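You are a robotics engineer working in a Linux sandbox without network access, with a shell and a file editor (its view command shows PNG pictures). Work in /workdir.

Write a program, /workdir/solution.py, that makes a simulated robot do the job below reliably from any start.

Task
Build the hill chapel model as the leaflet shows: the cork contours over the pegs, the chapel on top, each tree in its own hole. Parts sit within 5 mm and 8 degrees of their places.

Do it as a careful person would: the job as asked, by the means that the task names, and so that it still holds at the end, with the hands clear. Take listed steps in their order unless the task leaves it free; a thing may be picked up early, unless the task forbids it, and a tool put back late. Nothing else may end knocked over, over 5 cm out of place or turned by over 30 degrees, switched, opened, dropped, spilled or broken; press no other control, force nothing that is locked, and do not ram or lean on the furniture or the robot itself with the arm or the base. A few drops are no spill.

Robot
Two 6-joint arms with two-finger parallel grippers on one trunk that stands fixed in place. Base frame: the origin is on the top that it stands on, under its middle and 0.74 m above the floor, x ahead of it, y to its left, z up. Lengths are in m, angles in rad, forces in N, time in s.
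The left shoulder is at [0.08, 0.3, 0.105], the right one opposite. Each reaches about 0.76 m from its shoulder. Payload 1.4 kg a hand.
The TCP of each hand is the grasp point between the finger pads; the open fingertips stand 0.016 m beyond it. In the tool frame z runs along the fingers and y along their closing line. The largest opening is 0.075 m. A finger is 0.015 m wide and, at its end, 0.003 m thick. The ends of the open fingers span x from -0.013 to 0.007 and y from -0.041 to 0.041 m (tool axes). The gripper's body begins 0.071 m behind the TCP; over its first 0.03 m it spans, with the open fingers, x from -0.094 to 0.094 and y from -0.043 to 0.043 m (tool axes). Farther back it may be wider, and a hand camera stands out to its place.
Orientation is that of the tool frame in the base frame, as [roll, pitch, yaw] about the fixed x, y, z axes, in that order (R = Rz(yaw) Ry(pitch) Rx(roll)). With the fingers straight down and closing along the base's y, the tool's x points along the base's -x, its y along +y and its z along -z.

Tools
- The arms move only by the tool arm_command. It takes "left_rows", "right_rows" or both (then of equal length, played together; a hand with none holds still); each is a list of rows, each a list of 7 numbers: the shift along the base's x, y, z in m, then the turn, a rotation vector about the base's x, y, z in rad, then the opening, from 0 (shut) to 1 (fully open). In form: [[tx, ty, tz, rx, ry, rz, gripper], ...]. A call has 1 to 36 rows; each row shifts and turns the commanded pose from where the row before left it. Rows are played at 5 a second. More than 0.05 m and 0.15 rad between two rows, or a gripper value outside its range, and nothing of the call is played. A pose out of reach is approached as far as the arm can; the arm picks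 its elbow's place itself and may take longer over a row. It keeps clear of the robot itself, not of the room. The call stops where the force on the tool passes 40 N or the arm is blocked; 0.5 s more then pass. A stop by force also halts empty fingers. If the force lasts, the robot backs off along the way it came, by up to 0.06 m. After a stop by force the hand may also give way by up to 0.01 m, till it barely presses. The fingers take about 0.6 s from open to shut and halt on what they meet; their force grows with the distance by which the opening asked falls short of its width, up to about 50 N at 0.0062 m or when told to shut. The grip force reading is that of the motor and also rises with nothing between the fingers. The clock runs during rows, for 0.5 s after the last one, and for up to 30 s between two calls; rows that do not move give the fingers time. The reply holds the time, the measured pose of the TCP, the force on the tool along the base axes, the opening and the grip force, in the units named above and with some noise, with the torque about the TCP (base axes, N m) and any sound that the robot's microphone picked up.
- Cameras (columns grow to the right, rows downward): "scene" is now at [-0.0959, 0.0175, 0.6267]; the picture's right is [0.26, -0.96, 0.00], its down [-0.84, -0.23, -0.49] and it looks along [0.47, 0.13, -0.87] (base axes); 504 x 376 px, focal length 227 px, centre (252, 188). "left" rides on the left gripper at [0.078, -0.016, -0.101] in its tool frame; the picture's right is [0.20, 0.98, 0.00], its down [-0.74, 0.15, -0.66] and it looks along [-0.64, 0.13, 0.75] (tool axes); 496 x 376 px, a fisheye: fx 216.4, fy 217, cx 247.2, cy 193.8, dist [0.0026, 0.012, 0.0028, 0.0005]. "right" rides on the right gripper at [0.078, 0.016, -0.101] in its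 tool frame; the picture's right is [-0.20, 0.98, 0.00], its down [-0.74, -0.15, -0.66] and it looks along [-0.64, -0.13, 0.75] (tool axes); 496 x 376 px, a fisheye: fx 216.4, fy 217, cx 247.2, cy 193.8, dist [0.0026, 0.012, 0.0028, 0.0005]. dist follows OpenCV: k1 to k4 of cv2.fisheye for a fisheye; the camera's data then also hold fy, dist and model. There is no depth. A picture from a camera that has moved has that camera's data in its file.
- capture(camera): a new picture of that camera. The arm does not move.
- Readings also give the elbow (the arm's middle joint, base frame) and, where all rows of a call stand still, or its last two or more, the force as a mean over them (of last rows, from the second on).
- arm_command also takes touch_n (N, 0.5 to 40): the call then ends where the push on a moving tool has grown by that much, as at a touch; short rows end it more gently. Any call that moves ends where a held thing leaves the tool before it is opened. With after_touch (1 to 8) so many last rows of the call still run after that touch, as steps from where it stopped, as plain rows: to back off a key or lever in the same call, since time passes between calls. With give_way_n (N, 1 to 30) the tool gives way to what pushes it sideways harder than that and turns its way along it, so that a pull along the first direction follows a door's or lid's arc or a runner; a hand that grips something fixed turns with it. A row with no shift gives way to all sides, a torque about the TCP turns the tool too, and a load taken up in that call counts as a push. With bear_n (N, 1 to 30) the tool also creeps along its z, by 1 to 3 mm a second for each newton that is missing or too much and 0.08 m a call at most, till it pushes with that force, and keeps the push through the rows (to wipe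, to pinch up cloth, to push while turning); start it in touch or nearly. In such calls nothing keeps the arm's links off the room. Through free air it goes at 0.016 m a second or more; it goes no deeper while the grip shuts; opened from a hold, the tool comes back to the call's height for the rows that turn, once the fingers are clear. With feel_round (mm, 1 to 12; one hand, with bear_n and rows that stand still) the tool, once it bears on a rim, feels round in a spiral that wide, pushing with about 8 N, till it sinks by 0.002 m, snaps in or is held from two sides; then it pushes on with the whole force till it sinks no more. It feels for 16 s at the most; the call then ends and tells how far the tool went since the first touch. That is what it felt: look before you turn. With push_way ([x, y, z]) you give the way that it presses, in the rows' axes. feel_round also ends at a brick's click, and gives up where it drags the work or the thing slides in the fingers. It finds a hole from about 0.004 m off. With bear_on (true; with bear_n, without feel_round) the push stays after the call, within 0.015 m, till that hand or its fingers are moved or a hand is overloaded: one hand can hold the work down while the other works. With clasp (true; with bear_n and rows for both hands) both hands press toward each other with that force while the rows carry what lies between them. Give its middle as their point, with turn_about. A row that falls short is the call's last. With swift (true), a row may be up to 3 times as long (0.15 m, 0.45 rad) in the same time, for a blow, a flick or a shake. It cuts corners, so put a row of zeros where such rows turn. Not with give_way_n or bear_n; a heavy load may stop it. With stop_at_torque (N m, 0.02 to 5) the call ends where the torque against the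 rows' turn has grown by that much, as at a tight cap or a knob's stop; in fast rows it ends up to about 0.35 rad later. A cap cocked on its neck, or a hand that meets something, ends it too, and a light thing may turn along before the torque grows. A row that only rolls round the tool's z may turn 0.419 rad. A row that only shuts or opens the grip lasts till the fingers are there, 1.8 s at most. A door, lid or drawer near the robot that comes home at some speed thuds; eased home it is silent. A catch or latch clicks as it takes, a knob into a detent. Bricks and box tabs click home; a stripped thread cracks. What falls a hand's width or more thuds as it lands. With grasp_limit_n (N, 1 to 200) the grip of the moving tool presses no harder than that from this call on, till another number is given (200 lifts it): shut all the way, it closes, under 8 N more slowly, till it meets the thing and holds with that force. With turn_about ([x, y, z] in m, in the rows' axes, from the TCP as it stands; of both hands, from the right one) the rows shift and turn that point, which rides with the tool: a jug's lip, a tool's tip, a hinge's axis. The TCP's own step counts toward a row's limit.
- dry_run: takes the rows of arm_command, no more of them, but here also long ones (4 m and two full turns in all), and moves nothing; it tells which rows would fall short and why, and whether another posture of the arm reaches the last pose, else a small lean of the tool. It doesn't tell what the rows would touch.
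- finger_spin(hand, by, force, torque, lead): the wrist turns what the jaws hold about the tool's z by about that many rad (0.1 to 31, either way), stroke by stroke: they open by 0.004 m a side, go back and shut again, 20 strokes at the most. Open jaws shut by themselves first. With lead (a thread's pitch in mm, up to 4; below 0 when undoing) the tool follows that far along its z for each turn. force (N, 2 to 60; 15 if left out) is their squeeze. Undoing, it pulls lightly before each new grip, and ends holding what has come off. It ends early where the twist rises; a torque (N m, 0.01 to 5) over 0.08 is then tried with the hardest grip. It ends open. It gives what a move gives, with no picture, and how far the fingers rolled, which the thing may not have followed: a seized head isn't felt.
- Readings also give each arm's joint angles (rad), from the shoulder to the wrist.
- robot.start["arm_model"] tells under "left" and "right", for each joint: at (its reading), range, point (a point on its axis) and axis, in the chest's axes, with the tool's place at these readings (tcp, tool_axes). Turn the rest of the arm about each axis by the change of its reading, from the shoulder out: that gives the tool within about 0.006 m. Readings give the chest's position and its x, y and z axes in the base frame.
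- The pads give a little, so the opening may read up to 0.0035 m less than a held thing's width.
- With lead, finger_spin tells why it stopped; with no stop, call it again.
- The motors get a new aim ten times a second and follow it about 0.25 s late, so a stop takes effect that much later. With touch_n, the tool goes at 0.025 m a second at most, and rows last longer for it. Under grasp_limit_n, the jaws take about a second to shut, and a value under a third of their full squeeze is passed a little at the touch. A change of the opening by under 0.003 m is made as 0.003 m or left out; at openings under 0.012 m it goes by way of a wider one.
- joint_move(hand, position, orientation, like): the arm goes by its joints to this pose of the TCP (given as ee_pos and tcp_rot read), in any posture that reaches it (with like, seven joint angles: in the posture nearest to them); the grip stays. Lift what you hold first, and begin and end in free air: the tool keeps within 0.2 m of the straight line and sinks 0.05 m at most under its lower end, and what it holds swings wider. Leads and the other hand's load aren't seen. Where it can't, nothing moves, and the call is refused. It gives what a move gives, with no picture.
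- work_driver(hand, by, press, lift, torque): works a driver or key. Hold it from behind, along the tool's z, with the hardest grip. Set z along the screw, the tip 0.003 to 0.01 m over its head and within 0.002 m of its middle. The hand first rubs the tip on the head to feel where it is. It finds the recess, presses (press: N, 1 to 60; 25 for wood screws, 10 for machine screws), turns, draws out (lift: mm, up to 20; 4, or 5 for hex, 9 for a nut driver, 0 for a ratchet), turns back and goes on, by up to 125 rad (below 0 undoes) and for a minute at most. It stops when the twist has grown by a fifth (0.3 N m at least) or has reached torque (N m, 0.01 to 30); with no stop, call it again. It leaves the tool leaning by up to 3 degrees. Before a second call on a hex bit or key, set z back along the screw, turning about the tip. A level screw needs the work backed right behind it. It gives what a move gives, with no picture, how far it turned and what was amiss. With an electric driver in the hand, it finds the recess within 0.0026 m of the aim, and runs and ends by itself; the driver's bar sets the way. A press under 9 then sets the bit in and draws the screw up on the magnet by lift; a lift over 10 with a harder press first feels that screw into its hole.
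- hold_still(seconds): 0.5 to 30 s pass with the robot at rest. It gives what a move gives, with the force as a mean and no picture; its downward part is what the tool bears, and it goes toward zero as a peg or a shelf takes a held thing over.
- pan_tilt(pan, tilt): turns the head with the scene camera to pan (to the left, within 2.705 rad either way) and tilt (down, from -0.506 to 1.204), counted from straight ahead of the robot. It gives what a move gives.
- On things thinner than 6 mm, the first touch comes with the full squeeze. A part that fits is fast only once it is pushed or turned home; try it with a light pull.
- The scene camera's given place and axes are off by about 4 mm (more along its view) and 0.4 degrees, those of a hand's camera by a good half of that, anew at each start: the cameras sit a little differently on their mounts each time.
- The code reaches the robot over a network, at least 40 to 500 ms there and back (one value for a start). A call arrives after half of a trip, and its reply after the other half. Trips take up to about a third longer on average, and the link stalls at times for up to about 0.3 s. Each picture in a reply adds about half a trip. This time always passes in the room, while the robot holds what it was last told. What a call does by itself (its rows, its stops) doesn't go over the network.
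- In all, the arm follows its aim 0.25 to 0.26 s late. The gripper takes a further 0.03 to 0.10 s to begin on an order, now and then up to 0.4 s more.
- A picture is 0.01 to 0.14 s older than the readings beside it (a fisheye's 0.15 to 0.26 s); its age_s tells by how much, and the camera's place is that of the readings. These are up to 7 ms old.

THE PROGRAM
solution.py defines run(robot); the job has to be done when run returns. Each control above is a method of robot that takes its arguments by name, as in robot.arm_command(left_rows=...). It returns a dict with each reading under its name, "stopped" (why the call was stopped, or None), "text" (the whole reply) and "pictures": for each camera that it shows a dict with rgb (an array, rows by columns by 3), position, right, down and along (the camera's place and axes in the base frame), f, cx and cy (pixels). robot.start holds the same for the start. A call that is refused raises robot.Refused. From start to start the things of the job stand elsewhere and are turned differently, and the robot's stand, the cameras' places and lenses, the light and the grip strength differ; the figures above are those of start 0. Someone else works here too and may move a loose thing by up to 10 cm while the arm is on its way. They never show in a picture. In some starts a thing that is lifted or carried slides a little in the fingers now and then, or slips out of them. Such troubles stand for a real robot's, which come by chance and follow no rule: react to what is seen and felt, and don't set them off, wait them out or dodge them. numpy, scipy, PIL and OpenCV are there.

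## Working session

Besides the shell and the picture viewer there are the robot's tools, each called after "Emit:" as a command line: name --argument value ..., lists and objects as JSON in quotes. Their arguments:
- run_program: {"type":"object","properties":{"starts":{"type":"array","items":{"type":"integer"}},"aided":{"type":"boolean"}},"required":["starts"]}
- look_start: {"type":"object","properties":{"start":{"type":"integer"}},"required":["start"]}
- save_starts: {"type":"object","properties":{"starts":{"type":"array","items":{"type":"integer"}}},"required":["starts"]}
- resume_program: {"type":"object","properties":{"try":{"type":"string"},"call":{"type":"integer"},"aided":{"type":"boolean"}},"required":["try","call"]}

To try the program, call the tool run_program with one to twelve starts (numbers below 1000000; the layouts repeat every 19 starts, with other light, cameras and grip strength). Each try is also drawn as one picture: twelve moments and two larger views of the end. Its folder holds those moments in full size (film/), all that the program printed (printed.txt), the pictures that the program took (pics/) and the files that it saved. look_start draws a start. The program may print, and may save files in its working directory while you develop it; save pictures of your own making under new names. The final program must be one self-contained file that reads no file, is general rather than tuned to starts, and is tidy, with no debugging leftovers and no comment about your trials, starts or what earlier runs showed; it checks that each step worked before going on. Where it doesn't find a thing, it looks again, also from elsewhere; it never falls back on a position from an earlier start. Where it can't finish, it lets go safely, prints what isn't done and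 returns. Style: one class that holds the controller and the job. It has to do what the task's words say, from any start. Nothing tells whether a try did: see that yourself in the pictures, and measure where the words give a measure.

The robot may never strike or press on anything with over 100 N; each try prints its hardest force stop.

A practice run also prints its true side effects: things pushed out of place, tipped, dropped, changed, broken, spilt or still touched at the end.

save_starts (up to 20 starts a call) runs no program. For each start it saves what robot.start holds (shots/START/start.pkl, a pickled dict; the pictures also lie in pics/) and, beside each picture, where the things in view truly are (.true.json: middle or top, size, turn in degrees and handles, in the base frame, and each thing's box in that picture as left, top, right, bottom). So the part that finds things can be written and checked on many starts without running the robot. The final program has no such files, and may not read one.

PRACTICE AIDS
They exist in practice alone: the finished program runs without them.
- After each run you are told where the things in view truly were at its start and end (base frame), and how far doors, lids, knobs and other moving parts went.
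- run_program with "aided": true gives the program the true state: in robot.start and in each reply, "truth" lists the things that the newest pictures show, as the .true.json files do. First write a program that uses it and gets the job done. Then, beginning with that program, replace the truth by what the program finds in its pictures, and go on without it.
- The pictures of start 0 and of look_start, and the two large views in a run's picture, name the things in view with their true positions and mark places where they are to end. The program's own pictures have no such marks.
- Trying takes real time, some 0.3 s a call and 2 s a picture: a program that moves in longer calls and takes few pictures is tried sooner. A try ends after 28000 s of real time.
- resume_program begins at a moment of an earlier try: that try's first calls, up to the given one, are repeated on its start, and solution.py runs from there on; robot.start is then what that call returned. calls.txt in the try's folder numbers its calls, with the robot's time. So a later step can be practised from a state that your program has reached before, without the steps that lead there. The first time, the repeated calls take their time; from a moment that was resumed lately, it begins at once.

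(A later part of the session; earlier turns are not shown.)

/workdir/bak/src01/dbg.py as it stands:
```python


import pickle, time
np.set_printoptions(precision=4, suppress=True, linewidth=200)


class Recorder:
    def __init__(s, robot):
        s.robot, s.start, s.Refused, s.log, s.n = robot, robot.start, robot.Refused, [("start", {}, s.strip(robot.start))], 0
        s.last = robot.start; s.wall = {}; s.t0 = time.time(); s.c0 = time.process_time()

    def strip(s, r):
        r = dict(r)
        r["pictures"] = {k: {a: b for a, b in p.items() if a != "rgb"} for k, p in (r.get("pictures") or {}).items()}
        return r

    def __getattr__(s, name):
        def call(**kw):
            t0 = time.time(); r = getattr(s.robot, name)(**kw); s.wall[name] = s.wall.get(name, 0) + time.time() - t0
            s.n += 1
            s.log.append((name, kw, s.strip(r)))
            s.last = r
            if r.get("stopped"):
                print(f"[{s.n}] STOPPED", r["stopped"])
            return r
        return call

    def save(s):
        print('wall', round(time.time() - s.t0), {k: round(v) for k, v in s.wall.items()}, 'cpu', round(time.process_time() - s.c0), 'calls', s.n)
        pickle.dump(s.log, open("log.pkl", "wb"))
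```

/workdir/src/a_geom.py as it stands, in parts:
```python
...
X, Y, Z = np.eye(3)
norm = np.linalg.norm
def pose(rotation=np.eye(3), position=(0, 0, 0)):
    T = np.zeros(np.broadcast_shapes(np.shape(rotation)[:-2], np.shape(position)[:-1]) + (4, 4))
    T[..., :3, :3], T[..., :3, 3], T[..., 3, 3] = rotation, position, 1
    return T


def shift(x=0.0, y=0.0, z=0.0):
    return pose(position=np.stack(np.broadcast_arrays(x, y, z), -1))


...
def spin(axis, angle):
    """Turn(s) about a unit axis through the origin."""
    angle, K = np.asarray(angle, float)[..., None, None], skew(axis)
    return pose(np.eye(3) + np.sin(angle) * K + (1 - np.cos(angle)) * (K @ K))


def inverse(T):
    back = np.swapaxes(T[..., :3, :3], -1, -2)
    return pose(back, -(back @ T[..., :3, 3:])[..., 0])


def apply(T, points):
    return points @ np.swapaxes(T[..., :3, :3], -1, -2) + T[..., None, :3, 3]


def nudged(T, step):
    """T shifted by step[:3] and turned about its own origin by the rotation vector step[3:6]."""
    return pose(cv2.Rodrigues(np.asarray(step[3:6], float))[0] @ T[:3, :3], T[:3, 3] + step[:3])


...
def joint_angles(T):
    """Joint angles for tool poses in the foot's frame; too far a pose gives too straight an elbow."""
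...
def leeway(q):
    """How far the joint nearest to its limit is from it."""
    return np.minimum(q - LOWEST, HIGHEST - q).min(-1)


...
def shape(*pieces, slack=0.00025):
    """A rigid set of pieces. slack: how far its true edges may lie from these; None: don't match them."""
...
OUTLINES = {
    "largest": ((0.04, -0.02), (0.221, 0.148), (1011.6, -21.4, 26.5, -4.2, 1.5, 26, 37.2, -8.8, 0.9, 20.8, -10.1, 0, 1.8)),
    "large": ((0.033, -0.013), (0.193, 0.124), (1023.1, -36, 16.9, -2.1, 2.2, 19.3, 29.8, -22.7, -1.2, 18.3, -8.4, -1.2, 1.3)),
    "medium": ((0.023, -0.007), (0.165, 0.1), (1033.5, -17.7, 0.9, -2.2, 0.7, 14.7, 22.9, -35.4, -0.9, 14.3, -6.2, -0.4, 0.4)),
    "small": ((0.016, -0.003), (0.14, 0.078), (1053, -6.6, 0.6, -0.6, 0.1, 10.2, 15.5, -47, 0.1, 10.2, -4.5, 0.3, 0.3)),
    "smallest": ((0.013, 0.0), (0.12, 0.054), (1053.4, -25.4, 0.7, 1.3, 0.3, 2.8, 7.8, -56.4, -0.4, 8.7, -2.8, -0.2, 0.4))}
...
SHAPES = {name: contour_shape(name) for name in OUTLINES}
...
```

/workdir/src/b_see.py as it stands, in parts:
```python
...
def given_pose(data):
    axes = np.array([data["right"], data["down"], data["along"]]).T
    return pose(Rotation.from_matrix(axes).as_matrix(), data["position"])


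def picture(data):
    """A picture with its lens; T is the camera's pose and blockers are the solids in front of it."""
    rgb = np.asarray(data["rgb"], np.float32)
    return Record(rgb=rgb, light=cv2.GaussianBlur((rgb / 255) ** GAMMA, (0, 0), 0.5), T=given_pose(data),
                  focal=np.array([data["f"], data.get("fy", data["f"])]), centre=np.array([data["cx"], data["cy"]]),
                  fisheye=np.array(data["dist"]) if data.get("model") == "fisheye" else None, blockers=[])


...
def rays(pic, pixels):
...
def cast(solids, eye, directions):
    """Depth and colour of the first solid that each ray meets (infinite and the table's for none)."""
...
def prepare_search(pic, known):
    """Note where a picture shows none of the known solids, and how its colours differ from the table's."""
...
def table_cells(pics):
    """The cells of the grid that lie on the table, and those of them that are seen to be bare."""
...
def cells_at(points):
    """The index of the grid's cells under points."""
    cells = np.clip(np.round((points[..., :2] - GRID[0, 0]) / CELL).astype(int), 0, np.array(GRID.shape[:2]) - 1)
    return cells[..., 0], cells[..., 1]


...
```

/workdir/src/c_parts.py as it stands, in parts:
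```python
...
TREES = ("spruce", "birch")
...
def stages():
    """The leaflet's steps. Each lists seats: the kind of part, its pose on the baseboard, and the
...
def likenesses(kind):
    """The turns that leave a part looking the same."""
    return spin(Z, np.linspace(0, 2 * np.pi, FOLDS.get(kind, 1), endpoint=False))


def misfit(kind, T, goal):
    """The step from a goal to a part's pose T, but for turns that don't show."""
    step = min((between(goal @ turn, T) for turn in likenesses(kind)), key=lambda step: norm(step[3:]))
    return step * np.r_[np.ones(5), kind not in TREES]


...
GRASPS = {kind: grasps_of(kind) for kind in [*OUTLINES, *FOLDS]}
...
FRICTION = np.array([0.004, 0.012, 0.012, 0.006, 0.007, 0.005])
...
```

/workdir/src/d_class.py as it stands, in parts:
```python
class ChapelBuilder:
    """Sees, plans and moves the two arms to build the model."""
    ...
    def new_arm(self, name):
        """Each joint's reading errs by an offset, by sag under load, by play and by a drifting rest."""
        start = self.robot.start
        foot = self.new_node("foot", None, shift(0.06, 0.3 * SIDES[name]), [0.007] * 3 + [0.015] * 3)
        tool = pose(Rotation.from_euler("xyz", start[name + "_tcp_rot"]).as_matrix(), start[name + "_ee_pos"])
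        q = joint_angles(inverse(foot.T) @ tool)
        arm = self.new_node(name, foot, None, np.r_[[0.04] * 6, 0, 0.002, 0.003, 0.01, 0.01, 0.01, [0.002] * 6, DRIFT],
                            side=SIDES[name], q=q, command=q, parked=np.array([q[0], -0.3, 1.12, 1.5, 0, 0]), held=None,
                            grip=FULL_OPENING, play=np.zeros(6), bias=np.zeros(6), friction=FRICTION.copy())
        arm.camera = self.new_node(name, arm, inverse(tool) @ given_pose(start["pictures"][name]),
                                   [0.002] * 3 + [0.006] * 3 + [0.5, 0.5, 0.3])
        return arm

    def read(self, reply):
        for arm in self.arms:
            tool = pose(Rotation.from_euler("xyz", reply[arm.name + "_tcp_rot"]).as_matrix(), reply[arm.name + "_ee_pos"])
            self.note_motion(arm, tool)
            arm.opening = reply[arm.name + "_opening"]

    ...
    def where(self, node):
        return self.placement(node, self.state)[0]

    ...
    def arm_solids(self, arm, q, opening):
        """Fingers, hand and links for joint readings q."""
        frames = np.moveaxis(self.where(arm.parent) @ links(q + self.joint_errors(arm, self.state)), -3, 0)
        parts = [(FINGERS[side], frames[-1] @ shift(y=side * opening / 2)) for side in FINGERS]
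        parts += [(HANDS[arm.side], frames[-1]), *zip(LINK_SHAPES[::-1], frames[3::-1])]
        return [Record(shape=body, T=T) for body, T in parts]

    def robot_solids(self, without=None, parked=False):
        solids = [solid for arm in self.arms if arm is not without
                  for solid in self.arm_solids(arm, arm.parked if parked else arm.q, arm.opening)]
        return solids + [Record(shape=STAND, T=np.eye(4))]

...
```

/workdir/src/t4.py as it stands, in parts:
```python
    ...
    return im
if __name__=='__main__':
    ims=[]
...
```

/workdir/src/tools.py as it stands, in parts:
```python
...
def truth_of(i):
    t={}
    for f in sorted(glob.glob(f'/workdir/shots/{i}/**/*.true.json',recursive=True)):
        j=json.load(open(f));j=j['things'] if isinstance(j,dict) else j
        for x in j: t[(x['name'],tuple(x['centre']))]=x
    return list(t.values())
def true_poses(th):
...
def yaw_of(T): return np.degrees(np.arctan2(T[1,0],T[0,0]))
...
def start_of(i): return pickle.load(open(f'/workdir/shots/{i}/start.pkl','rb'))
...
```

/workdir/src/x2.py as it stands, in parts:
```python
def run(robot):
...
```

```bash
        self.glide(arm, [backed_off(tool, lift, 0), backed_off(tool, lift, RETREAT)], free=False)

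    def watch(self, arm, slide=1.0):
        """Look at a held part, which may have slid; true if it is still held and seen."""
        if self.holds(arm):
            self.loosen(arm.held, slide * SLIDE)
            self.look(arm.camera)
        return self.holds(arm) and arm.held.sure

    def carry(self, arm, grasp, goal, mouth):
        """Bring the held part over the pose that the function goal gives. Gives how it is to be
        turned and lifted against that pose, or None."""
        thing = arm.held
        for _ in range(4):
            hold = Record(**{**vars(grasp), "T": self.relative(arm, thing)[None]})
            cost, variant = self.ways(arm, thing.kind, hold, goal(), mouth, self.obstacles(), True, 0)
            turn = pose(variant[0, :3, :3])
            tool = goal() @ turn @ hold.T[0]
            if np.isinf(cost[0]):
                return None
            arrived = self.travel(arm, self.readings_for(arm, backed_off(tool, rise(mouth), RETREAT)))
            if not self.watch(arm, 2):
                return None
            if not self.board.sure and not self.find(self.board):
                return None
            if arrived and (abs(between(tool, goal() @ turn @ self.relative(arm, thing))) < 2 * BOUNDS).all():
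                return turn, variant[0, 2, 3]
        return None

    def lower(self, arm, goal, mouth, drop):
        """Line the held part up over the pose that goal gives and bring it down; true once it is on."""
        thing = arm.held

        def steer(height, z_weight, tolerance, tries, **options):
            weights = np.array([1, 1, z_weight, 0.03, 0.03, 0.03 * (thing.kind not in TREES) + 0.003])
            return self.settle(arm, tool(height), self.relative(thing, arm)[:3, 3], weights, tolerance, tries, **options)

        def tool(height):
            return goal() @ shift(z=height) @ self.relative(arm, thing)

        for _ in range(4):
            self.glide(arm, [tool(mouth + 0.007)])
            if not self.watch(arm):
                return False
            if not mouth:
                steer(0.003, 1, 0.0015, 2)
                steer(0, 1, 0.001, 1, free=False)
                return True
            steer(mouth + 0.003, 0.5, 0.001, 2)
            if not self.watch(arm, 0.3):
                return False
            steer(mouth + 0.0025, 0.4, 0.0007, 4)
            entry = max(mouth - 0.012, -0.001)
            steer(mouth - 0.004, 0.4, 0, 1, free=False)
            steer(entry, 0.6, 0, 1, free=False)
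            self.loosen(self.board, FLAT * BOUNDS / 4)
            self.loosen(arm, 2 * DRIFT)
            if not self.watch(arm):
                return False
            offset = misfit(thing.kind, self.where(thing), goal())
            if offset[2] < mouth - 0.004 and norm(offset[:2]) < 0.0025 and norm(offset[3:5]) < 0.1:
                if offset[2] > drop + 0.001:
                    self.glide(arm, [tool(drop - 0.001)], 0.008, free=False, touch_n=20)
                    self.loosen(self.board, FLAT * BOUNDS / 3)
                return True
            self.glide(arm, [backed_off(self.where(arm), mouth + 0.007 - offset[2], 0)], free=False)
        return False

    def put(self, arm, grasp, seat, spot):
        """Put the held part on its seat, or on the table if a spot is given; true once it is let go."""
        thing, mouth = arm.held, seat.mouth if spot is None else 0

        def goal():
            return self.goal_of(seat) if spot is None else spot

        how = self.carry(arm, grasp, goal, mouth)
        if how is None or not self.lower(arm, lambda: goal() @ how[0], mouth, how[1]):
            return False
        offset = misfit(thing.kind, self.where(thing), goal())
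        if spot is None:
            self.put_node(thing, self.board, seat.T @ how[0] @ shift(z=np.clip(offset[2], 0, mouth)), BOUNDS / 3)
        else:
            self.put_node(thing, None, shift(*offset[:2]) @ spot @ how[0], FLAT * BOUNDS / 2)
        arm.held = None
        self.withdraw(arm, grasp.width[0] + RELEASE * grasp.play[0], rise(mouth) - max(offset[2], 0))
        if spot is None:
            self.inspect(arm, thing, seat)
        return True

    def inspect(self, arm, thing, seat):
        """See how far down a part has come on its peg or in its hole."""
        data = self.robot.capture(camera=arm.name)["pictures"][arm.name]
        turned, trials = pose(thing.T[:3, :3], seat.T[:3, 3]), []
        sigmas = np.array([0.0006, 0.0006, 0.002, 0.025, 0.025, 0.015])
        self.note_motion(arm, given_pose(data) @ inverse(arm.camera.T))
        for height in np.arange(0, thing.T[2, 3] - seat.T[2, 3] + 0.005, 0.005):
            self.put_node(thing, self.board, turned @ shift(z=height), sigmas)
            trials.append((self.fit(data, arm.camera, self.sure_things(), self.spread).pic.share[thing.name], -height))
        self.put_node(thing, self.board, turned @ shift(z=-max(trials)[1]), sigmas)
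        self.absorb(data, arm.camera)

    def press(self, thing, seat):
        """Push a contour that hangs on the pegs down, with a finger on either side of them."""
        goal, others = self.goal_of(seat), self.obstacles(thing)
        costs = np.array([self.ways(arm, thing.kind, PRESSES, goal, 0.02, others, False, 0.5)[0] for arm in self.arms])
        number, way = np.unravel_index(costs.argmin(), costs.shape)
        arm, tool, lift = self.arms[number], goal @ PRESSES.T[way], rise(seat.mouth)
        if np.isfinite(costs.min()) and self.travel(arm, self.readings_for(arm, backed_off(tool, lift, 0.02)), PRESSES.width[way]):
            self.look(arm.camera)
            if thing in self.sure_things():
                tool = self.goal_of(seat) @ PRESSES.T[way]
                self.glide(arm, [backed_off(tool, lift, 0)])
                self.glide(arm, [backed_off(tool, -0.006, 0)], 0.008, free=False, touch_n=25)
                self.glide(arm, [backed_off(tool, lift, 0), backed_off(tool, lift, 0.02)], free=False)
                self.loosen(self.board, FLAT * BOUNDS / 3)
                self.inspect(arm, thing, seat)

    def set_aside(self, arm, grasp, seat):
        """Get rid of a held part that can't go on its seat as it is held."""
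        thing, others = arm.held, self.obstacles()
        hold = Record(**{**vars(grasp), "T": self.relative(arm, thing)[None]})
        takes = np.array([[0 if other is arm else np.inf] for other in self.arms])
        puts = self.options(thing.kind, self.goal_of(seat), seat.mouth, others, True)
        spot = self.relay(thing, hold, takes, puts, others)[1]
        if spot is not None:
            self.put(arm, grasp, seat, spot)

    # ------------------------------------------------------------------------------------ the job

    def nearest_arm(self, point):
        return min(self.arms, key=lambda arm: norm(self.where(arm.parent)[:3, 3] - point))

    def find(self, thing):
        """Look for a thing in the last picture, then from the hands, outward from where it was."""
        pics = [self.latest]
        if self.search(thing, pics):
            return True
        last = thing if thing.T is not None else self.board
        centre = self.where(last)[:2, 3] if last.T is not None else GRID[self.table].mean(0)
        targets = GRID[::10, ::10][self.table[::10, ::10]]
        for turn in (0.7, -0.7, 0) * 4:
            if not len(targets):
                break
            target = targets[norm(targets - centre, axis=1).argmin()]
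            targets = targets[norm(targets - target, axis=1) > 0.1]
            holding = [arm for arm in self.arms if arm.held]
            pic = self.view((holding or [self.nearest_arm(np.r_[target, 0])])[0], np.r_[target, 0.02], turn)
            pics += [pic] if pic else []
            if pic and self.search(thing, pics[-3:]):
                return True
        return False

    def survey(self):
        """Find the table and the large things from the head, then the small ones from a hand."""
        def scene(data):
            pic = picture(data)
            pic.blockers = self.robot_solids()
            prepare_search(pic, pic.blockers)
            return pic

        pics = [scene(self.robot.start["pictures"]["scene"])]
        for arm in self.arms:
            self.drive(arm, [arm.parked], 0.04)
        data = self.robot.capture(camera="scene")["pictures"]["scene"]
        pics.append(scene(data))
        self.table, self.bare = table_cells(pics)
        for name, x in RACK_ROW.items():
            self.put_node(self.things[name], self.rack, shift(x, 0, 0.004), [0.0005, 0.0005, 0.0005, 0.02, 0.02, 0])
        for name in ("baseboard", "leaflet", *OUTLINES, "rack"):
            self.search(self.things[name], pics)
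        pics = [self.absorb(data, self.scene)]
        for thing, turn in ((self.board, 0), (self.rack, 0.7), (self.rack, -0.7)):
            if thing.sure or self.find(thing):
                target = apply(self.where(thing), thing.shape.middle[None])[0]
                pics.append(self.view(self.nearest_arm(self.where(self.board)[:3, 3]), target, turn))
        for thing in self.things.values():
            if not thing.sure and not self.search(thing, [pic for pic in pics if pic]) and thing.kind != "leaflet":
                self.find(thing)
            if thing.sure and thing.kind in GRASPS:
                flat = apply(self.relative(thing, None), thing.shape.corners)
                footprint = cv2.fillConvexPoly(np.zeros(self.bare.shape, np.uint8), cv2.convexHull(np.int32(np.c_[cells_at(flat)[::-1]])), 1)
                self.bare |= self.table & (cv2.dilate(footprint, np.ones((9, 9))) > 0)

    def mount(self, thing, seat):
        """Get a part onto its seat; true once it is seen to sit there."""
        for _ in range(9):
            if not all(needed.sure or self.find(needed) for needed in (self.board, thing.parent or thing, thing)):
                return False
            offset = misfit(thing.kind, self.where(thing), self.goal_of(seat))
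            if (abs(offset) < BOUNDS * np.repeat([1, 1 + (thing.kind in TREES)], 3)).all():
                if thing.kind not in TREES:
                    self.put_node(thing, self.board, pose(thing.T[:3, :3], seat.T[:3, 3]), SNUG)
                seat.part = thing
                return True
            if thing.kind in OUTLINES and self.depth_of(thing) > 0.004:
                self.press(thing, seat)
                continue
            plan = self.plan(thing, seat)
            if plan is None:
                return False
            arm, grasp, spot = plan
            if self.take(arm, thing, grasp) and not self.put(arm, grasp, seat, spot) and self.holds(arm):
                self.set_aside(arm, grasp, seat)
                if arm.held:
                    return False
        return False

    def build(self):
        self.survey()
        for stage in self.stages:
            for _ in stage:
                if not self.mount(*self.choose([seat for seat in stage if not seat.part])):
                    print("Not done:", ", ".join(seat.name for step in self.stages for seat in step if not seat.part))
                    return
        for arm in self.arms:
            self.park(arm)
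E
python3 - <<'E'
def sub(f,a,b):
    s=open(f).read(); assert s.count(a)>=1,(f,a); open(f,'w').write(s.replace(a,b,1))
sub('/workdir/src/a_geom.py','from itertools import product','from itertools import permutations, product')
sub('/workdir/src/c_parts.py','RETREAT = 0.055','RETREAT, RELEASE = 0.055, 1.0')
sub('/workdir/src/c_parts.py','def backed_off(','''def rise(mouth):
    """How far a part is lifted to be clear of its place."""
    return max(mouth, 0.006) + 0.006


def backed_off(''')
sub('/workdir/src/f_job.py','''                    step = between(inverse(hold), self.relative(thing, arm) @ np.eye(4)) 
''','')
E
cat > dbg.py <<'E'


import pickle, time, traceback, os
np.set_printoptions(precision=1, suppress=True, linewidth=200)
LOG = open("log.txt", "w", buffering=1)


def short(n): return n.replace('model ', '').replace(' cork contour', '').replace('chapel ', '').replace('hill ', '')
def md(s): return ' '.join('%.1f' % v for v in np.r_[s[:3] * 1e3, np.degrees(s[3:])])


class Recorder:
    def __init__(s, robot):
        s.robot, s.start, s.Refused, s.log, s.n = robot, robot.start, robot.Refused, [("start", {}, s.strip(robot.start))], 0
        s.last = robot.start; s.wall = {}; s.t0 = time.time(); s.c0 = time.process_time(); s.depth = 0; s.time = robot.start.get('time', 0)

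    def say(s, *a): print('%3d %5.0f' % (s.n, s.time) + '  ' * s.depth, *a, file=LOG)

    def strip(s, r):
        r = dict(r)
        r["pictures"] = {k: {a: b for a, b in p.items() if a != "rgb"} for k, p in (r.get("pictures") or {}).items()}
        return r

    def __getattr__(s, name):
        def call(**kw):
            t0 = time.time(); r = getattr(s.robot, name)(**kw); s.wall[name] = s.wall.get(name, 0) + time.time() - t0
            s.n += 1; s.time = r.get('time', s.time)
            s.log.append((name, kw, s.strip(r)))
            s.last = r
            if r.get("stopped"): s.say("STOPPED", r["stopped"])
            if 'sound' in r.get('text', '').lower(): s.say('SOUND', [l for l in r['text'].split('\n') if 'sound' in l.lower()])
            return r
        return call

    def save(s):
        print('wall', round(time.time() - s.t0), 'sim', round(s.time), 'cpu', round(time.process_time() - s.c0), 'calls', s.n)
        pickle.dump(s.log, open("log.pkl", "wb"))


def traced(name):
    def method(s, *a, **k):
        R = s.robot
        R.say(name, *[x.name for x in a if hasattr(x, 'name')]); R.depth += 1
        try: r = getattr(ChapelBuilder, name)(s, *a, **k)
        finally: R.depth -= 1
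        if r is None or r is False: R.say(name, '->', r)
        return r
    return method


class Traced(ChapelBuilder):
    for _n in 'take put carry lower press set_aside find survey tow'.split(): locals()[_n] = traced(_n)
    focus = None

    def mount(s, thing, seat):
        s.focus = thing, seat; s.dump()
        r = traced('mount')(s, thing, seat)
        return r

    def dump(s):
        pickle.dump({k: v for k, v in vars(s).items() if k not in ('robot', 'latest')}, open('state%03d.pkl' % s.robot.n, 'wb'))

    def lower(s, *a):
        s.dump()
        return traced('lower')(s, *a)

    def plan(s, thing, seat):
        r = super().plan(thing, seat)
        if r: T = r[1].T[0]; s.robot.say('plan', r[0].name, 'at', T[:3, 3] * 1e3, 'z', T[:3, 2], 'spot', None if r[2] is None else r[2][:2, 3] * 1e3)
        else: s.robot.say('NO PLAN')
        return r

    def search(s, thing, pics):
        r = super().search(thing, pics)
        s.robot.say('search', thing.name, r and md(between(np.eye(4), s.where(thing))))
        return r

    def settle(s, arm, T, point, weights, *a, **k):
        e = lambda: md(between(T @ shift(*point), s.where(arm) @ shift(*point)))
        before, n = e(), s.robot.n
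        r = super().settle(arm, T, point, weights, *a, **k)
        s.robot.say('settle', before, '=>', e(), 'n', s.robot.n - n, 'F', np.array(s.robot.last.get(arm.name + '_contact_force', 0)).round())
        return r

    def glide(s, arm, poses, *a, **k):
        r = super().glide(arm, poses, *a, **k)
        s.robot.say('glide', md(between(poses[-1], s.where(arm))), 'F', np.array(s.robot.last[arm.name + '_contact_force']).round(), 'open %.1f' % (arm.opening * 1e3))
        return r

    def travel(s, arm, goal, *a, **k):
        r = super().travel(arm, goal, *a, **k)
        s.robot.say('travel', arm.name, r, goal * 57.3, 'err', (arm.q - goal) * 1e3)
        return r

    def absorb(s, data, camera):
        sure = s.sure_things(); thing = s.focus and s.focus[0]
        rel = lambda: inverse(s.where(camera.parent)) @ s.where(thing)
        before = rel() if thing and thing.T is not None else None; B = s.relative(s.board, camera.parent) if s.board.sure else None
        pic = super().absorb(data, camera)
        out = ['look %.2f' % (sum(pic.found.values()) / max(1, sum(pic.expected.values())))]
        out += ['%s %d/%d' % (n, pic.found[n], pic.expected[n]) for n in pic.found if (thing and n == thing.name) or (pic.expected[n] > 15 and pic.share[n] < .6)]
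        out += ['LOST ' + t.name for t in sure if not t.sure]
        if before is not None:
            out += ['| upd', md(between(before, rel()))]
            if thing.parent is not None and thing.parent is not s.rack and s.board.sure:
                off = misfit(thing.kind, s.where(thing), s.goal_of(s.focus[1]))
                if norm(off[:2]) < .01: out += ['| off', md(off)]
        s.robot.say(*out)
        im = cv2.resize((255 * (pic.rgb / 255.) ** .75).astype(np.uint8)[:, :, ::-1], None, fx=2, fy=2, interpolation=cv2.INTER_CUBIC)
        for u, x, n in zip((pic.edges.pixel + .5) * 2 - .5, pic.errors, pic.edges.noise):
            cv2.circle(im, tuple(np.round(u * 16).astype(int).tolist()), 16, (255, 0, 0) if np.isnan(x) else (0, 255, 0) if abs(x) < 2 * n else (0, 0, 255), -1, cv2.LINE_AA, 4)
        cv2.imwrite('fit%03d.jpg' % s.robot.n, im)
        return pic
E
cat > x2.py <<'E'


def run(robot):
    R = Recorder(robot)
    try:
        Traced(R).build()
    except Exception:
        traceback.print_exc(file=LOG); print(traceback.format_exc()[-400:])
    finally:
        R.save()
E
./mk.sh x2.py; echo ok
```

```text
ok
```

```bash
cd /workdir/src; cat > t_fake.py <<'E'
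from tools import *
class Fake:
    """Kinematic stand-in with a renderer, to catch logic errors."""
    Refused=Exception
    def __init__(s,i,events=()):
        S=start_of(i);s.S=S;s.U=true_poses(truth_of(i));s.b=b=ChapelBuilder(Record(start=S));s.rng=np.random.default_rng(i)
        p=picture(S['pictures']['scene']);prepare_search(p,b.robot_solids());s.table=table_cells([p])[0]
        s.cmd={a.name:b.where(a) for a in b.arms};s.held={};s.t=0;s.cam={a.name:a.camera.T for a in b.arms};s.cam['scene']=given_pose(S['pictures']['scene'])
        s.events=list(events);s.n=0
        s.start=s.reply();s.start['pictures']={c:s.render(c) for c in s.cam}
    def reply(s):
        r=dict(stopped=None,time=s.t,text='')
        for a in s.b.arms:
            T=s.b.where(a);h=a.name
            r.update({h+'_ee_pos':T[:3,3],h+'_tcp_rot':Rotation.from_matrix(T[:3,:3]).as_euler('xyz'),h+'_opening':a.opening,h+'_contact_force':np.zeros(3)})
        return r
    def render(s,c):
        p=dict(s.S['pictures'][c]);T=s.cam[c] if c=='scene' else s.b.where([a for a in s.b.arms if a.name==c][0])@s.cam[c]
        p.update(position=T[:3,3],right=T[:3,0],down=T[:3,1],along=T[:3,2]);pic=picture(p);H,W=pic.rgb.shape[:2]
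        d=rays(pic,np.stack(np.meshgrid(np.arange(W),np.arange(H)),-1).reshape(-1,2)*1.)
        sol=[Record(shape=SHAPES[n.split()[0]],T=U) for n,U in s.U.items()]
        rob=s.b.robot_solids() if c=='scene' else [x for a in s.b.arms for x in (s.b.arm_solids(a,a.q,a.opening)[:2] if a.name==c else s.b.arm_solids(a,a.q,a.opening))]
        depth,col=cast(sol+rob,T[:3,3],d)
        fl=T[:3,3]+d*(T[2,3]/np.maximum(-d[:,2:],1e-3));col[np.isinf(depth)&~s.table[cells_at(fl)]]=(70,65,58)
        p['rgb']=np.clip(cv2.GaussianBlur(col.reshape(H,W,3),(0,0),.7)*.9+s.rng.normal(0,1,(H,W,3)),0,255).astype(np.uint8);return p
    def capture(s,camera): s.t+=.4;return dict(pictures={camera:s.render(camera)})
    def arm_command(s,**kw):
        s.n+=1
        for a in s.b.arms:
            rows=kw.get(a.name+'_rows',[]);assert len(rows)<=36
            for w in rows:
                assert norm(w[:3])<=.05 and norm(w[3:6])<=.15 and 0<=w[6]<=1,w
                s.cmd[a.name]=nudged(s.cmd[a.name],np.array(w));c=joint_angles(inverse(a.parent.T)@s.cmd[a.name]);assert leeway(c)>-.06,c
                f=FRICTION+s.rng.normal(0,.001,6);q=np.where(abs(c-a.q)>FRICTION*.9,np.clip(a.q,c-f,c+f),a.q);old=s.b.where(a);a.q=q;T=s.b.where(a);s.t+=.2
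                if a.name in s.held:
                    n,rel=s.held[a.name];s.U[n]=T@rel
                    if w[6]*.075>a.opening: s.drop(n);del s.held[a.name];a.opening=w[6]*.075
                elif w[6]==0 and a.opening>.01:
                    a.opening=0
                    for n,U in s.U.items():
                        G=GRASPS.get(n.split()[0])
                        if G is None: continue
                        e=norm((U@likenesses(n.split()[0])[:,None]@G.T)[...,:3,3]-T[:3,3],axis=-1).min(0)
                        if e.min()<.005:
                            a.opening=G.width[e.argmin()]-.002;rel=inverse(T)@U;rel[1,3]-=(rel@G.T[e.argmin()])[1,3]*(n.split()[0] not in TREES);s.held[a.name]=n,rel;break
                else:
                    a.opening=w[6]*.075
                    tip=apply(T,.016*Z[None])[0];was=apply(old,.016*Z[None])[0]
                    for n in OUTLINES:
                        l=apply(inverse(s.U[n]),was[None])[0]
                        if a.opening<.01 and l[2]<.009 and tip[2]<.009 and abs(l[:2]).max()<.018: s.U[n]=shift(*(tip-was)[:2])@s.U[n]
        s.t+=.7
        for e in s.events: e(s)
        return s.reply()
    def drop(s,n):
        k=n.split()[0]
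        for st in stages():
            for seat in st:
                G=s.U['baseboard']@seat.T
                if seat.kind==k:
                    o=misfit(k,s.U[n],G)
                    if norm(o[:2])<.003: s.U[n]=pose(max(G@likenesses(k),key=lambda A:A[:3,0]@s.U[n][:3,0])[:3,:3],G[:3,3]);return
        s.U[n]=shift(*s.U[n][:2,3])@spin(Z,np.radians(yaw_of(s.U[n])))
if __name__=='__main__':
    i=int(sys.argv[1]);os.makedirs(f'/tmp/f{i}',exist_ok=True);src=open('dbg.py').read()+open('x2.py').read();os.chdir(f'/tmp/f{i}');os.system('rm -f *');exec(compile(src,'/workdir/src/dbg.py','exec'));run(Fake(i))
E
export OMP_NUM_THREADS=1 OPENBLAS_NUM_THREADS=1; timeout 560 python3 t_fake.py 0; head -70 /tmp/f0/log.txt | cut -c1-200; tail -20 /tmp/f0/log.txt | cut -c1-200
```

```text
wall 90 sim 406 cpu 90 calls 291
  0     0 survey
  3     5   search baseboard 367.6 252.9 0.0 0.0 0.0 40.9
  3     5   search leaflet 293.0 569.4 0.0 0.0 0.0 31.1
  3     5   search largest 516.0 465.0 0.0 0.0 0.0 46.3
  3     5   search large 121.4 126.7 0.0 0.0 0.0 42.0
  3     5   search medium 230.5 -12.1 0.0 0.0 0.0 33.2
  3     5   search small 630.6 333.9 0.0 0.0 0.0 52.1
  3     5   search smallest 297.1 -135.4 0.0 0.0 0.0 33.2
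  3     5   search rack 484.1 152.0 0.0 0.0 0.0 44.9
  3     5   look 0.98
  4     8   travel left True [-5.9 -1.9 87.7 74.2  0.  -0. ] err [-0.5 -0.6 -2.8  0.2 -1.   0.1]
  5     8   look 0.99
  6    11   travel left True [-26.7  27.9  58.4  81.1  15.7 -50.6] err [ 4.2 -7.6 -1.1  1.1  0.1 -1.2]
  7    11   look 0.99
  8    16   travel left True [-11.7  28.   58.4  81.2 -15.8  50.9] err [-0.1 -8.8 -0.1 -0.5  6.5  1. ]
  9    16   look 1.00
  9    16   search tower 572.6 124.0 0.0 0.0 0.0 52.6
  9    16   search spire 632.5 188.0 0.0 0.0 0.0 21.7
  9    16   search nave 481.5 60.9 0.0 0.0 0.0 44.0
  9    16 survey -> None
  9    16 mount largest largest at (0.000, 0.000)
  9    16   plan left at [-3.4 33.9 18.6] z [ 0.3  0.  -0.9] spot None
  9    16   take left largest
 10    21     travel left True [ 22.2  34.7  68.2  58.8   7.8 -22.5] err [-2.1 -2.2 -4.7  3.4 -4.1  1.5]
 11    21     look 1.00 largest 354/354 | upd -0.8 0.7 -0.7 -0.0 -0.2 0.0
 12    23     glide 1.3 -0.8 3.3 0.1 -0.5 -0.1 F [0. 0. 0.] open 51.8
 13    23     look 1.00 largest 377/379 | upd -0.2 -0.1 0.0 -0.0 -0.0 -0.0
 14    25     settle 1.2 -0.8 3.2 0.1 -0.5 -0.1 => 0.4 -0.1 0.4 0.2 -0.0 -0.0 n 1 F [0. 0. 0.]
 15    26     glide 0.0 0.2 0.8 0.1 -0.0 -0.1 F [0. 0. 0.] open 51.8
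 15    26     settle 0.0 0.3 0.9 0.1 -0.0 -0.1 => 0.0 0.3 0.9 0.1 -0.0 -0.1 n 0 F [0. 0. 0.]
 17    29     glide -1.2 -0.5 -3.5 -0.2 0.4 -0.2 F [0. 0. 0.] open 33.8
 17    29   put left largest at (0.000, 0.000)
 17    29     carry left
 18    32       travel left True [ -8.7  -3.9  97.   73.6  15.2 -47.8] err [ 0.6  2.3 -1.   0.3 -0.8  5.6]
 19    32       look 0.99 largest 371/371 | upd -0.1 -0.0 0.1 0.0 -0.0 -0.0 | off -7.2 -6.2 121.6 0.1 0.2 -0.3
 19    32     lower left
 20    35       glide 0.3 0.4 0.4 -0.0 0.0 0.2 F [0. 0. 0.] open 33.8
 21    35       look 0.97 largest 371/374 | upd -0.0 -0.0 0.0 -0.0 -0.0 -0.0 | off 0.4 0.5 69.6 -0.0 -0.0 0.2
 22    36       settle 0.4 0.5 4.6 -0.0 -0.0 0.2 => 0.1 0.0 0.3 -0.0 0.9 0.0 n 1 F [0. 0. 0.]
 23    36       look 0.97 largest 377/379 | upd 0.0 0.0 0.0 -0.0 -0.0 0.0 | off 0.1 0.0 65.3 -0.0 0.9 0.0
 23    36       settle 0.1 0.0 0.8 -0.0 0.9 0.0 => 0.1 0.0 0.8 -0.0 0.9 0.0 n 0 F 0
 24    38       settle 0.1 0.0 7.3 -0.0 0.9 0.0 => 0.3 -0.0 -1.5 -0.1 0.5 -0.0 n 1 F [0. 0. 0.]
 25    39       settle 0.3 -0.0 6.5 -0.1 0.5 -0.0 => 0.5 -0.0 0.6 -0.1 0.3 -0.0 n 1 F [0. 0. 0.]
 26    39       look 0.96 largest 359/360 | upd -0.0 -0.0 0.0 -0.0 -0.0 0.0 | off 0.5 -0.0 50.7 -0.1 0.3 -0.0
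 27    40       glide 0.8 -0.0 0.3 -0.1 -0.0 -0.0 F [0. 0. 0.] open 33.8
 29    44     glide 0.2 0.2 -2.9 -0.1 0.5 -0.0 F [0. 0. 0.] open 43.8
 30    44     look 0.98 largest 251/258 | upd 0.1 -0.1 0.4 -0.1 -0.0 -0.0 | off 0.2 0.0 -0.4 0.1 0.0 0.0
 30    44 mount large large at (0.000, 0.000)
 30    44   plan left at [-38.8   1.5  18.3] z [-0.  -0.2 -1. ] spot None
 30    44   take left large
 31    49     travel left True [-79.8 -16.1 126.4  61.2   5.3 -31.2] err [ 4.6  8.1 -3.2  1.   1.1 -0.4]
 32    49     look 0.98 large 367/367 | upd -0.6 0.1 0.2 0.0 -0.0 -0.2
 33    51     glide 0.2 -0.2 0.3 -0.1 -0.2 0.1 F [0. 0. 0.] open 66.6
 34    51     look 0.98 large 398/398 | upd -0.1 -0.1 0.0 0.0 0.0 0.0
 34    51     settle 0.2 -0.1 0.3 -0.1 -0.2 0.1 => 0.2 -0.1 0.3 -0.1 -0.2 0.1 n 0 F 0
 35    52     glide 0.0 -0.3 0.4 -0.1 -0.1 -0.0 F [0. 0. 0.] open 66.6
 35    52     settle 0.0 -0.3 0.4 -0.1 -0.1 -0.0 => 0.0 -0.3 0.4 -0.1 -0.1 -0.0 n 0 F [0. 0. 0.]
 37    55     glide 0.1 0.6 -2.2 0.2 0.1 -0.0 F [0. 0. 0.] open 48.6
 37    55   put left large at (0.000, 0.000)
 37    55     carry left
 38    59       travel left True [-15.5   3.4  89.4  78.7  -5.6  33.1] err [-1.3 -1.   5.9 -4.6  0.7 -0.2]
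 39    59       look 0.98 large 354/357 | upd 0.0 0.0 0.0 -0.0 0.1 0.0 | off -3.3 3.5 111.6 0.1 0.0 -0.1
 39    59     lower left
 40    61       glide -0.5 0.2 1.6 -0.1 -0.3 -0.0 F [0. 0. 0.] open 48.6
 41    61       look 1.00 large 350/350 LOST nave | upd 0.0 -0.0 -0.0 -0.0 -0.0 0.0 | off -0.4 0.2 60.8 -0.1 -0.3 -0.1
 42    63       settle -0.4 0.2 5.8 -0.1 -0.3 -0.1 => -0.3 0.2 0.4 0.3 0.7 -0.3 n 1 F [0. 0. 0.]
 43    63       look 1.00 large 348/350 | upd 0.0 0.0 -0.0 0.0 0.0 -0.0 | off -0.3 0.3 55.3 0.3 0.7 -0.2
 43    63       settle -0.3 0.3 0.8 0.3 0.7 -0.2 => -0.3 0.3 0.8 0.3 0.7 -0.2 n 0 F 0
 44    64       settle -0.3 0.3 7.3 0.3 0.7 -0.2 => 0.5 -0.1 0.1 0.0 0.0 -0.0 n 1 F [0. 0. 0.]
 45    66       settle 0.5 -0.1 8.1 0.0 0.0 -0.0 => -0.9 0.3 -0.5 0.1 0.2 -0.0 n 1 F [0. 0. 0.]
275   384     settle -0.3 -0.7 -0.0 -0.0 0.0 -0.0 => -0.3 -0.7 -0.0 -0.0 0.0 -0.0 n 0 F 0
276   385     glide -1.0 -0.4 -0.5 0.1 0.2 -0.0 F [0. 0. 0.] open 38.0
276   385     settle -1.0 -0.4 -0.5 0.1 0.2 -0.0 => -1.0 -0.4 -0.5 0.1 0.2 -0.0 n 0 F [0. 0. 0.]
278   388     glide 0.3 0.4 -0.7 -0.0 -0.0 -0.0 F [0. 0. 0.] open 20.0
278   388   put left birch at (-0.018, -0.061)
278   388     carry left
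279   392       travel left True [-16.9  10.8  86.3  68.5  -4.3  16.4] err [-1.8 -0.2 -1.6 -0.8  3.1 -3.7]
280   392       look 0.91 birch 1 46/48 | upd -0.4 0.8 0.3 -0.2 -0.4 -0.0 | off -4.6 4.1 70.9 0.0 -0.5 0.0
280   392     lower left
281   394       glide 0.5 1.0 0.3 0.1 -0.1 0.0 F [0. 0. 0.] open 20.0
282   394       look 0.78 birch 1 40/46 nave 65/116 | upd -0.1 -0.0 0.1 0.1 0.3 0.0 | off 0.7 1.0 17.3 0.2 0.1 -0.0
283   396       settle 0.7 1.0 4.3 0.2 0.1 -0.0 => 0.1 0.3 0.2 0.2 0.8 -1.1 n 1 F [0. 0. 0.]
284   396       look 0.75 small 65/114 birch 1 37/47 nave 73/127 | upd 0.1 -0.0 0.0 0.0 0.2 0.0 | off 0.0 0.3 13.2 0.3 0.9 -0.0
284   396       settle 0.0 0.3 0.7 0.3 0.9 -1.1 => 0.0 0.3 0.7 0.3 0.9 -1.1 n 0 F 0
285   397       settle 0.0 0.3 7.2 0.3 0.9 -1.1 => 0.1 0.1 0.6 -0.0 0.1 -0.9 n 1 F [0. 0. 0.]
286   399       settle 0.1 0.1 7.6 -0.0 0.1 -0.9 => 0.1 0.2 0.4 0.3 0.9 -5.2 n 1 F [0. 0. 0.]
287   399       look 0.66 baseboard 64/128 birch 1 12/36 nave 114/217 LOST birch 2 | upd 0.1 -0.0 -0.1 -0.0 0.0 -0.0 | off -0.0 0.3 -0.6 0.4 0.9 -0.0
289   402     glide 0.6 -0.6 -0.2 0.0 -0.3 -0.1 F [0. 0. 0.] open 30.0
290   402     look 0.91 birch 1 22/23 | upd 0.0 0.0 0.2 -0.3 -0.0 0.1 | off -0.0 0.0 -0.3 0.2 -0.2 0.0
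291   406 travel left True [ -0.5 -17.2  64.2  85.9   0.    0. ] err [-2.5  2.8  0.5  0.9 -4.2  2.8]
```

Emit:
run_program --starts '[0,2,3]' --aided true

```text
start 0: the program ran to its end; ended at 203 s after 133 calls; force stops 0; side effects: none; picture: runs/010_start0/film.png
truly, at the start (base frame, m): hill model baseboard middle [0.408, 0.264, 0.046], turned 41.0 degrees; largest cork contour middle [0.561, 0.481, 0.005], turned 46.0 degrees; large cork contour middle [0.155, 0.138, 0.005], turned 42.0 degrees; medium cork contour middle [0.255, -0.006, 0.005], turned 34.0 degrees; small cork contour middle [0.644, 0.345, 0.005], turned 53.0 degrees; smallest cork contour middle [0.308, -0.129, 0.005], turned 34.0 degrees; model chapel nave middle [0.481, 0.061, 0.022], turned 44.0 degrees; model chapel tower middle [0.572, 0.124, 0.033], turned 53.0 degrees; model chapel spire middle [0.632, 0.188, 0.025], turned 21.0 degrees; model spruce middle [0.418, 0.086, 0.036], turned 45.0 degrees; model spruce middle [0.484, 0.152, 0.036], turned 45.0 degrees; model spruce middle [0.518, 0.185, 0.036], turned 45.0 degrees; model birch middle [0.451, 0.119, 0.029], turned 45.0 degrees; model birch middle [0.551, 0.219, 0.029], turned 45.0 degrees; hill chapel leaflet middle [0.293, 0.569, 0.133], turned 31.0 degrees
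truly, at the end (base frame, m): hill model baseboard middle [0.408, 0.264, 0.046], turned 41.0 degrees; largest cork contour middle [0.414, 0.265, 0.035], turned 41.0 degrees; large cork contour middle [0.402, 0.264, 0.045], turned 41.0 degrees; medium cork contour middle [0.391, 0.262, 0.055], turned 41.0 degrees; small cork contour middle [0.383, 0.262, 0.065], turned 41.0 degrees; smallest cork contour middle [0.316, -0.037, 0.005], turned -18.0 degrees; model chapel nave middle [0.481, 0.061, 0.022], turned 44.0 degrees; model chapel tower middle [0.572, 0.124, 0.033], turned 53.0 degrees; model chapel spire middle [0.632, 0.188, 0.025], turned 21.0 degrees; model spruce middle [0.418, 0.086, 0.036], turned 45.0 degrees; model spruce middle [0.484, 0.152, 0.036], turned 45.0 degrees; model spruce middle [0.518, 0.185, 0.036], turned 45.0 degrees; model birch middle [0.451, 0.119, 0.029], turned 45.0 degrees; model birch middle [0.551, 0.219, 0.029], turned 45.0 degrees; hill chapel leaflet middle [0.293, 0.569, 0.133], turned 31.0 degrees
Not done: smallest at (0.000, 0.000), nave at (0.025, 0.000), tower at (-0.022, 0.000), spire at (-0.022, 0.000), spruce at (0.139, -0.025), birch at (0.049, -0.086), spruce at (0.112, 0.013), spruce at (0.088, -0.050), birch at (-0.018, -0.061)
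wall 290 sim 203 cpu 23 calls 133

start 2: the program ran to its end; ended at 232 s after 179 calls; force stops 0; side effects: hill contour is still touched; picture: runs/010_start2/film.png
truly, at the start (base frame, m): hill model baseboard middle [0.376, 0.259, 0.046], turned 55.0 degrees; largest cork contour middle [0.578, 0.471, 0.005], turned 54.0 degrees; large cork contour middle [0.119, 0.108, 0.005], turned 44.0 degrees; medium cork contour middle [0.252, 0.035, 0.005], turned 35.0 degrees; small cork contour middle [0.686, 0.317, 0.005], turned 76.0 degrees; smallest cork contour middle [0.391, -0.031, 0.005], turned 57.0 degrees; model chapel nave middle [0.505, 0.045, 0.022], turned 43.0 degrees; model chapel tower middle [0.552, 0.128, 0.033], turned 37.0 degrees; model chapel spire middle [0.63, 0.186, 0.025], turned 67.0 degrees; model spruce middle [0.418, 0.086, 0.036], turned 45.0 degrees; model spruce middle [0.484, 0.152, 0.036], turned 45.0 degrees; model spruce middle [0.518, 0.185, 0.036], turned 45.0 degrees; model birch middle [0.451, 0.119, 0.029], turned 45.0 degrees; model birch middle [0.551, 0.219, 0.029], turned 45.0 degrees; hill chapel leaflet middle [0.274, 0.599, 0.133], turned 22.0 degrees
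truly, at the end (base frame, m): hill model baseboard middle [0.376, 0.259, 0.046], turned 55.0 degrees; largest cork contour middle [0.381, 0.26, 0.035], turned 55.0 degrees; large cork contour middle [0.37, 0.257, 0.045], turned 55.0 degrees; medium cork contour middle [0.36, 0.253, 0.055], turned 55.0 degrees; small cork contour middle [0.353, 0.249, 0.065], turned 55.0 degrees; smallest cork contour middle [0.349, 0.251, 0.105], turned 55.0 degrees; model chapel nave middle [0.505, 0.045, 0.022], turned 43.0 degrees; model chapel tower middle [0.552, 0.128, 0.033], turned 37.0 degrees; model chapel spire middle [0.63, 0.186, 0.025], turned 67.0 degrees; model spruce middle [0.418, 0.086, 0.036], turned 45.0 degrees; model spruce middle [0.484, 0.152, 0.036], turned 45.0 degrees; model spruce middle [0.518, 0.185, 0.036], turned 45.0 degrees; model birch middle [0.451, 0.119, 0.029], turned 45.0 degrees; model birch middle [0.551, 0.219, 0.029], turned 45.0 degrees; hill chapel leaflet middle [0.274, 0.599, 0.133], turned 22.0 degrees
Not done: smallest at (0.000, 0.000), nave at (0.025, 0.000), tower at (-0.022, 0.000), spire at (-0.022, 0.000), spruce at (0.139, -0.025), birch at (0.049, -0.086), spruce at (0.112, 0.013), spruce at (0.088, -0.050), birch at (-0.018, -0.061)
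wall 375 sim 232 cpu 29 calls 179

start 3: the program ran to its end; ended at 114 s after 79 calls; force stops 0; side effects: none; picture: runs/010_start3/film.png
truly, at the start (base frame, m): hill model baseboard middle [0.413, 0.263, 0.046], turned 51.0 degrees; largest cork contour middle [0.613, 0.492, 0.005], turned 40.0 degrees; large cork contour middle [0.147, 0.134, 0.005], turned 77.0 degrees; medium cork contour middle [0.234, -0.048, 0.005], turned 48.0 degrees; small cork contour middle [0.666, 0.265, 0.005], turned 35.0 degrees; smallest cork contour middle [0.33, -0.121, 0.005], turned 45.0 degrees; model chapel nave middle [0.449, 0.021, 0.022], turned 36.0 degrees; model chapel tower middle [0.503, 0.065, 0.033], turned 37.0 degrees; model chapel spire middle [0.587, 0.143, 0.025], turned 55.0 degrees; model spruce middle [0.418, 0.086, 0.036], turned 45.0 degrees; model spruce middle [0.484, 0.152, 0.036], turned 45.0 degrees; model spruce middle [0.518, 0.185, 0.036], turned 45.0 degrees; model birch middle [0.451, 0.119, 0.029], turned 45.0 degrees; model birch middle [0.551, 0.219, 0.029], turned 45.0 degrees; hill chapel leaflet middle [0.384, 0.622, 0.133], turned 34.0 degrees
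truly, at the end (base frame, m): hill model baseboard middle [0.413, 0.263, 0.046], turned 51.0 degrees; largest cork contour middle [0.419, 0.264, 0.035], turned 51.0 degrees; large cork contour middle [0.407, 0.261, 0.045], turned 51.0 degrees; medium cork contour middle [0.397, 0.258, 0.055], turned 51.0 degrees; small cork contour middle [0.666, 0.265, 0.005], turned 35.0 degrees; smallest cork contour middle [0.33, -0.121, 0.005], turned 45.0 degrees; model chapel nave middle [0.449, 0.021, 0.022], turned 36.0 degrees; model chapel tower middle [0.503, 0.065, 0.033], turned 37.0 degrees; model chapel spire middle [0.587, 0.143, 0.025], turned 55.0 degrees; model spruce middle [0.418, 0.086, 0.036], turned 45.0 degrees; model spruce middle [0.484, 0.152, 0.036], turned 45.0 degrees; model spruce middle [0.518, 0.185, 0.036], turned 45.0 degrees; model birch middle [0.451, 0.119, 0.029], turned 45.0 degrees; model birch middle [0.551, 0.219, 0.029], turned 45.0 degrees; hill chapel leaflet middle [0.384, 0.622, 0.133], turned 34.0 degrees
Not done: small at (0.000, 0.000), smallest at (0.000, 0.000), nave at (0.025, 0.000), tower at (-0.022, 0.000), spire at (-0.022, 0.000), spruce at (0.139, -0.025), birch at (0.049, -0.086), spruce at (0.112, 0.013), spruce at (0.088, -0.050), birch at (-0.018, -0.061)
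wall 184 sim 114 cpu 19 calls 79
```

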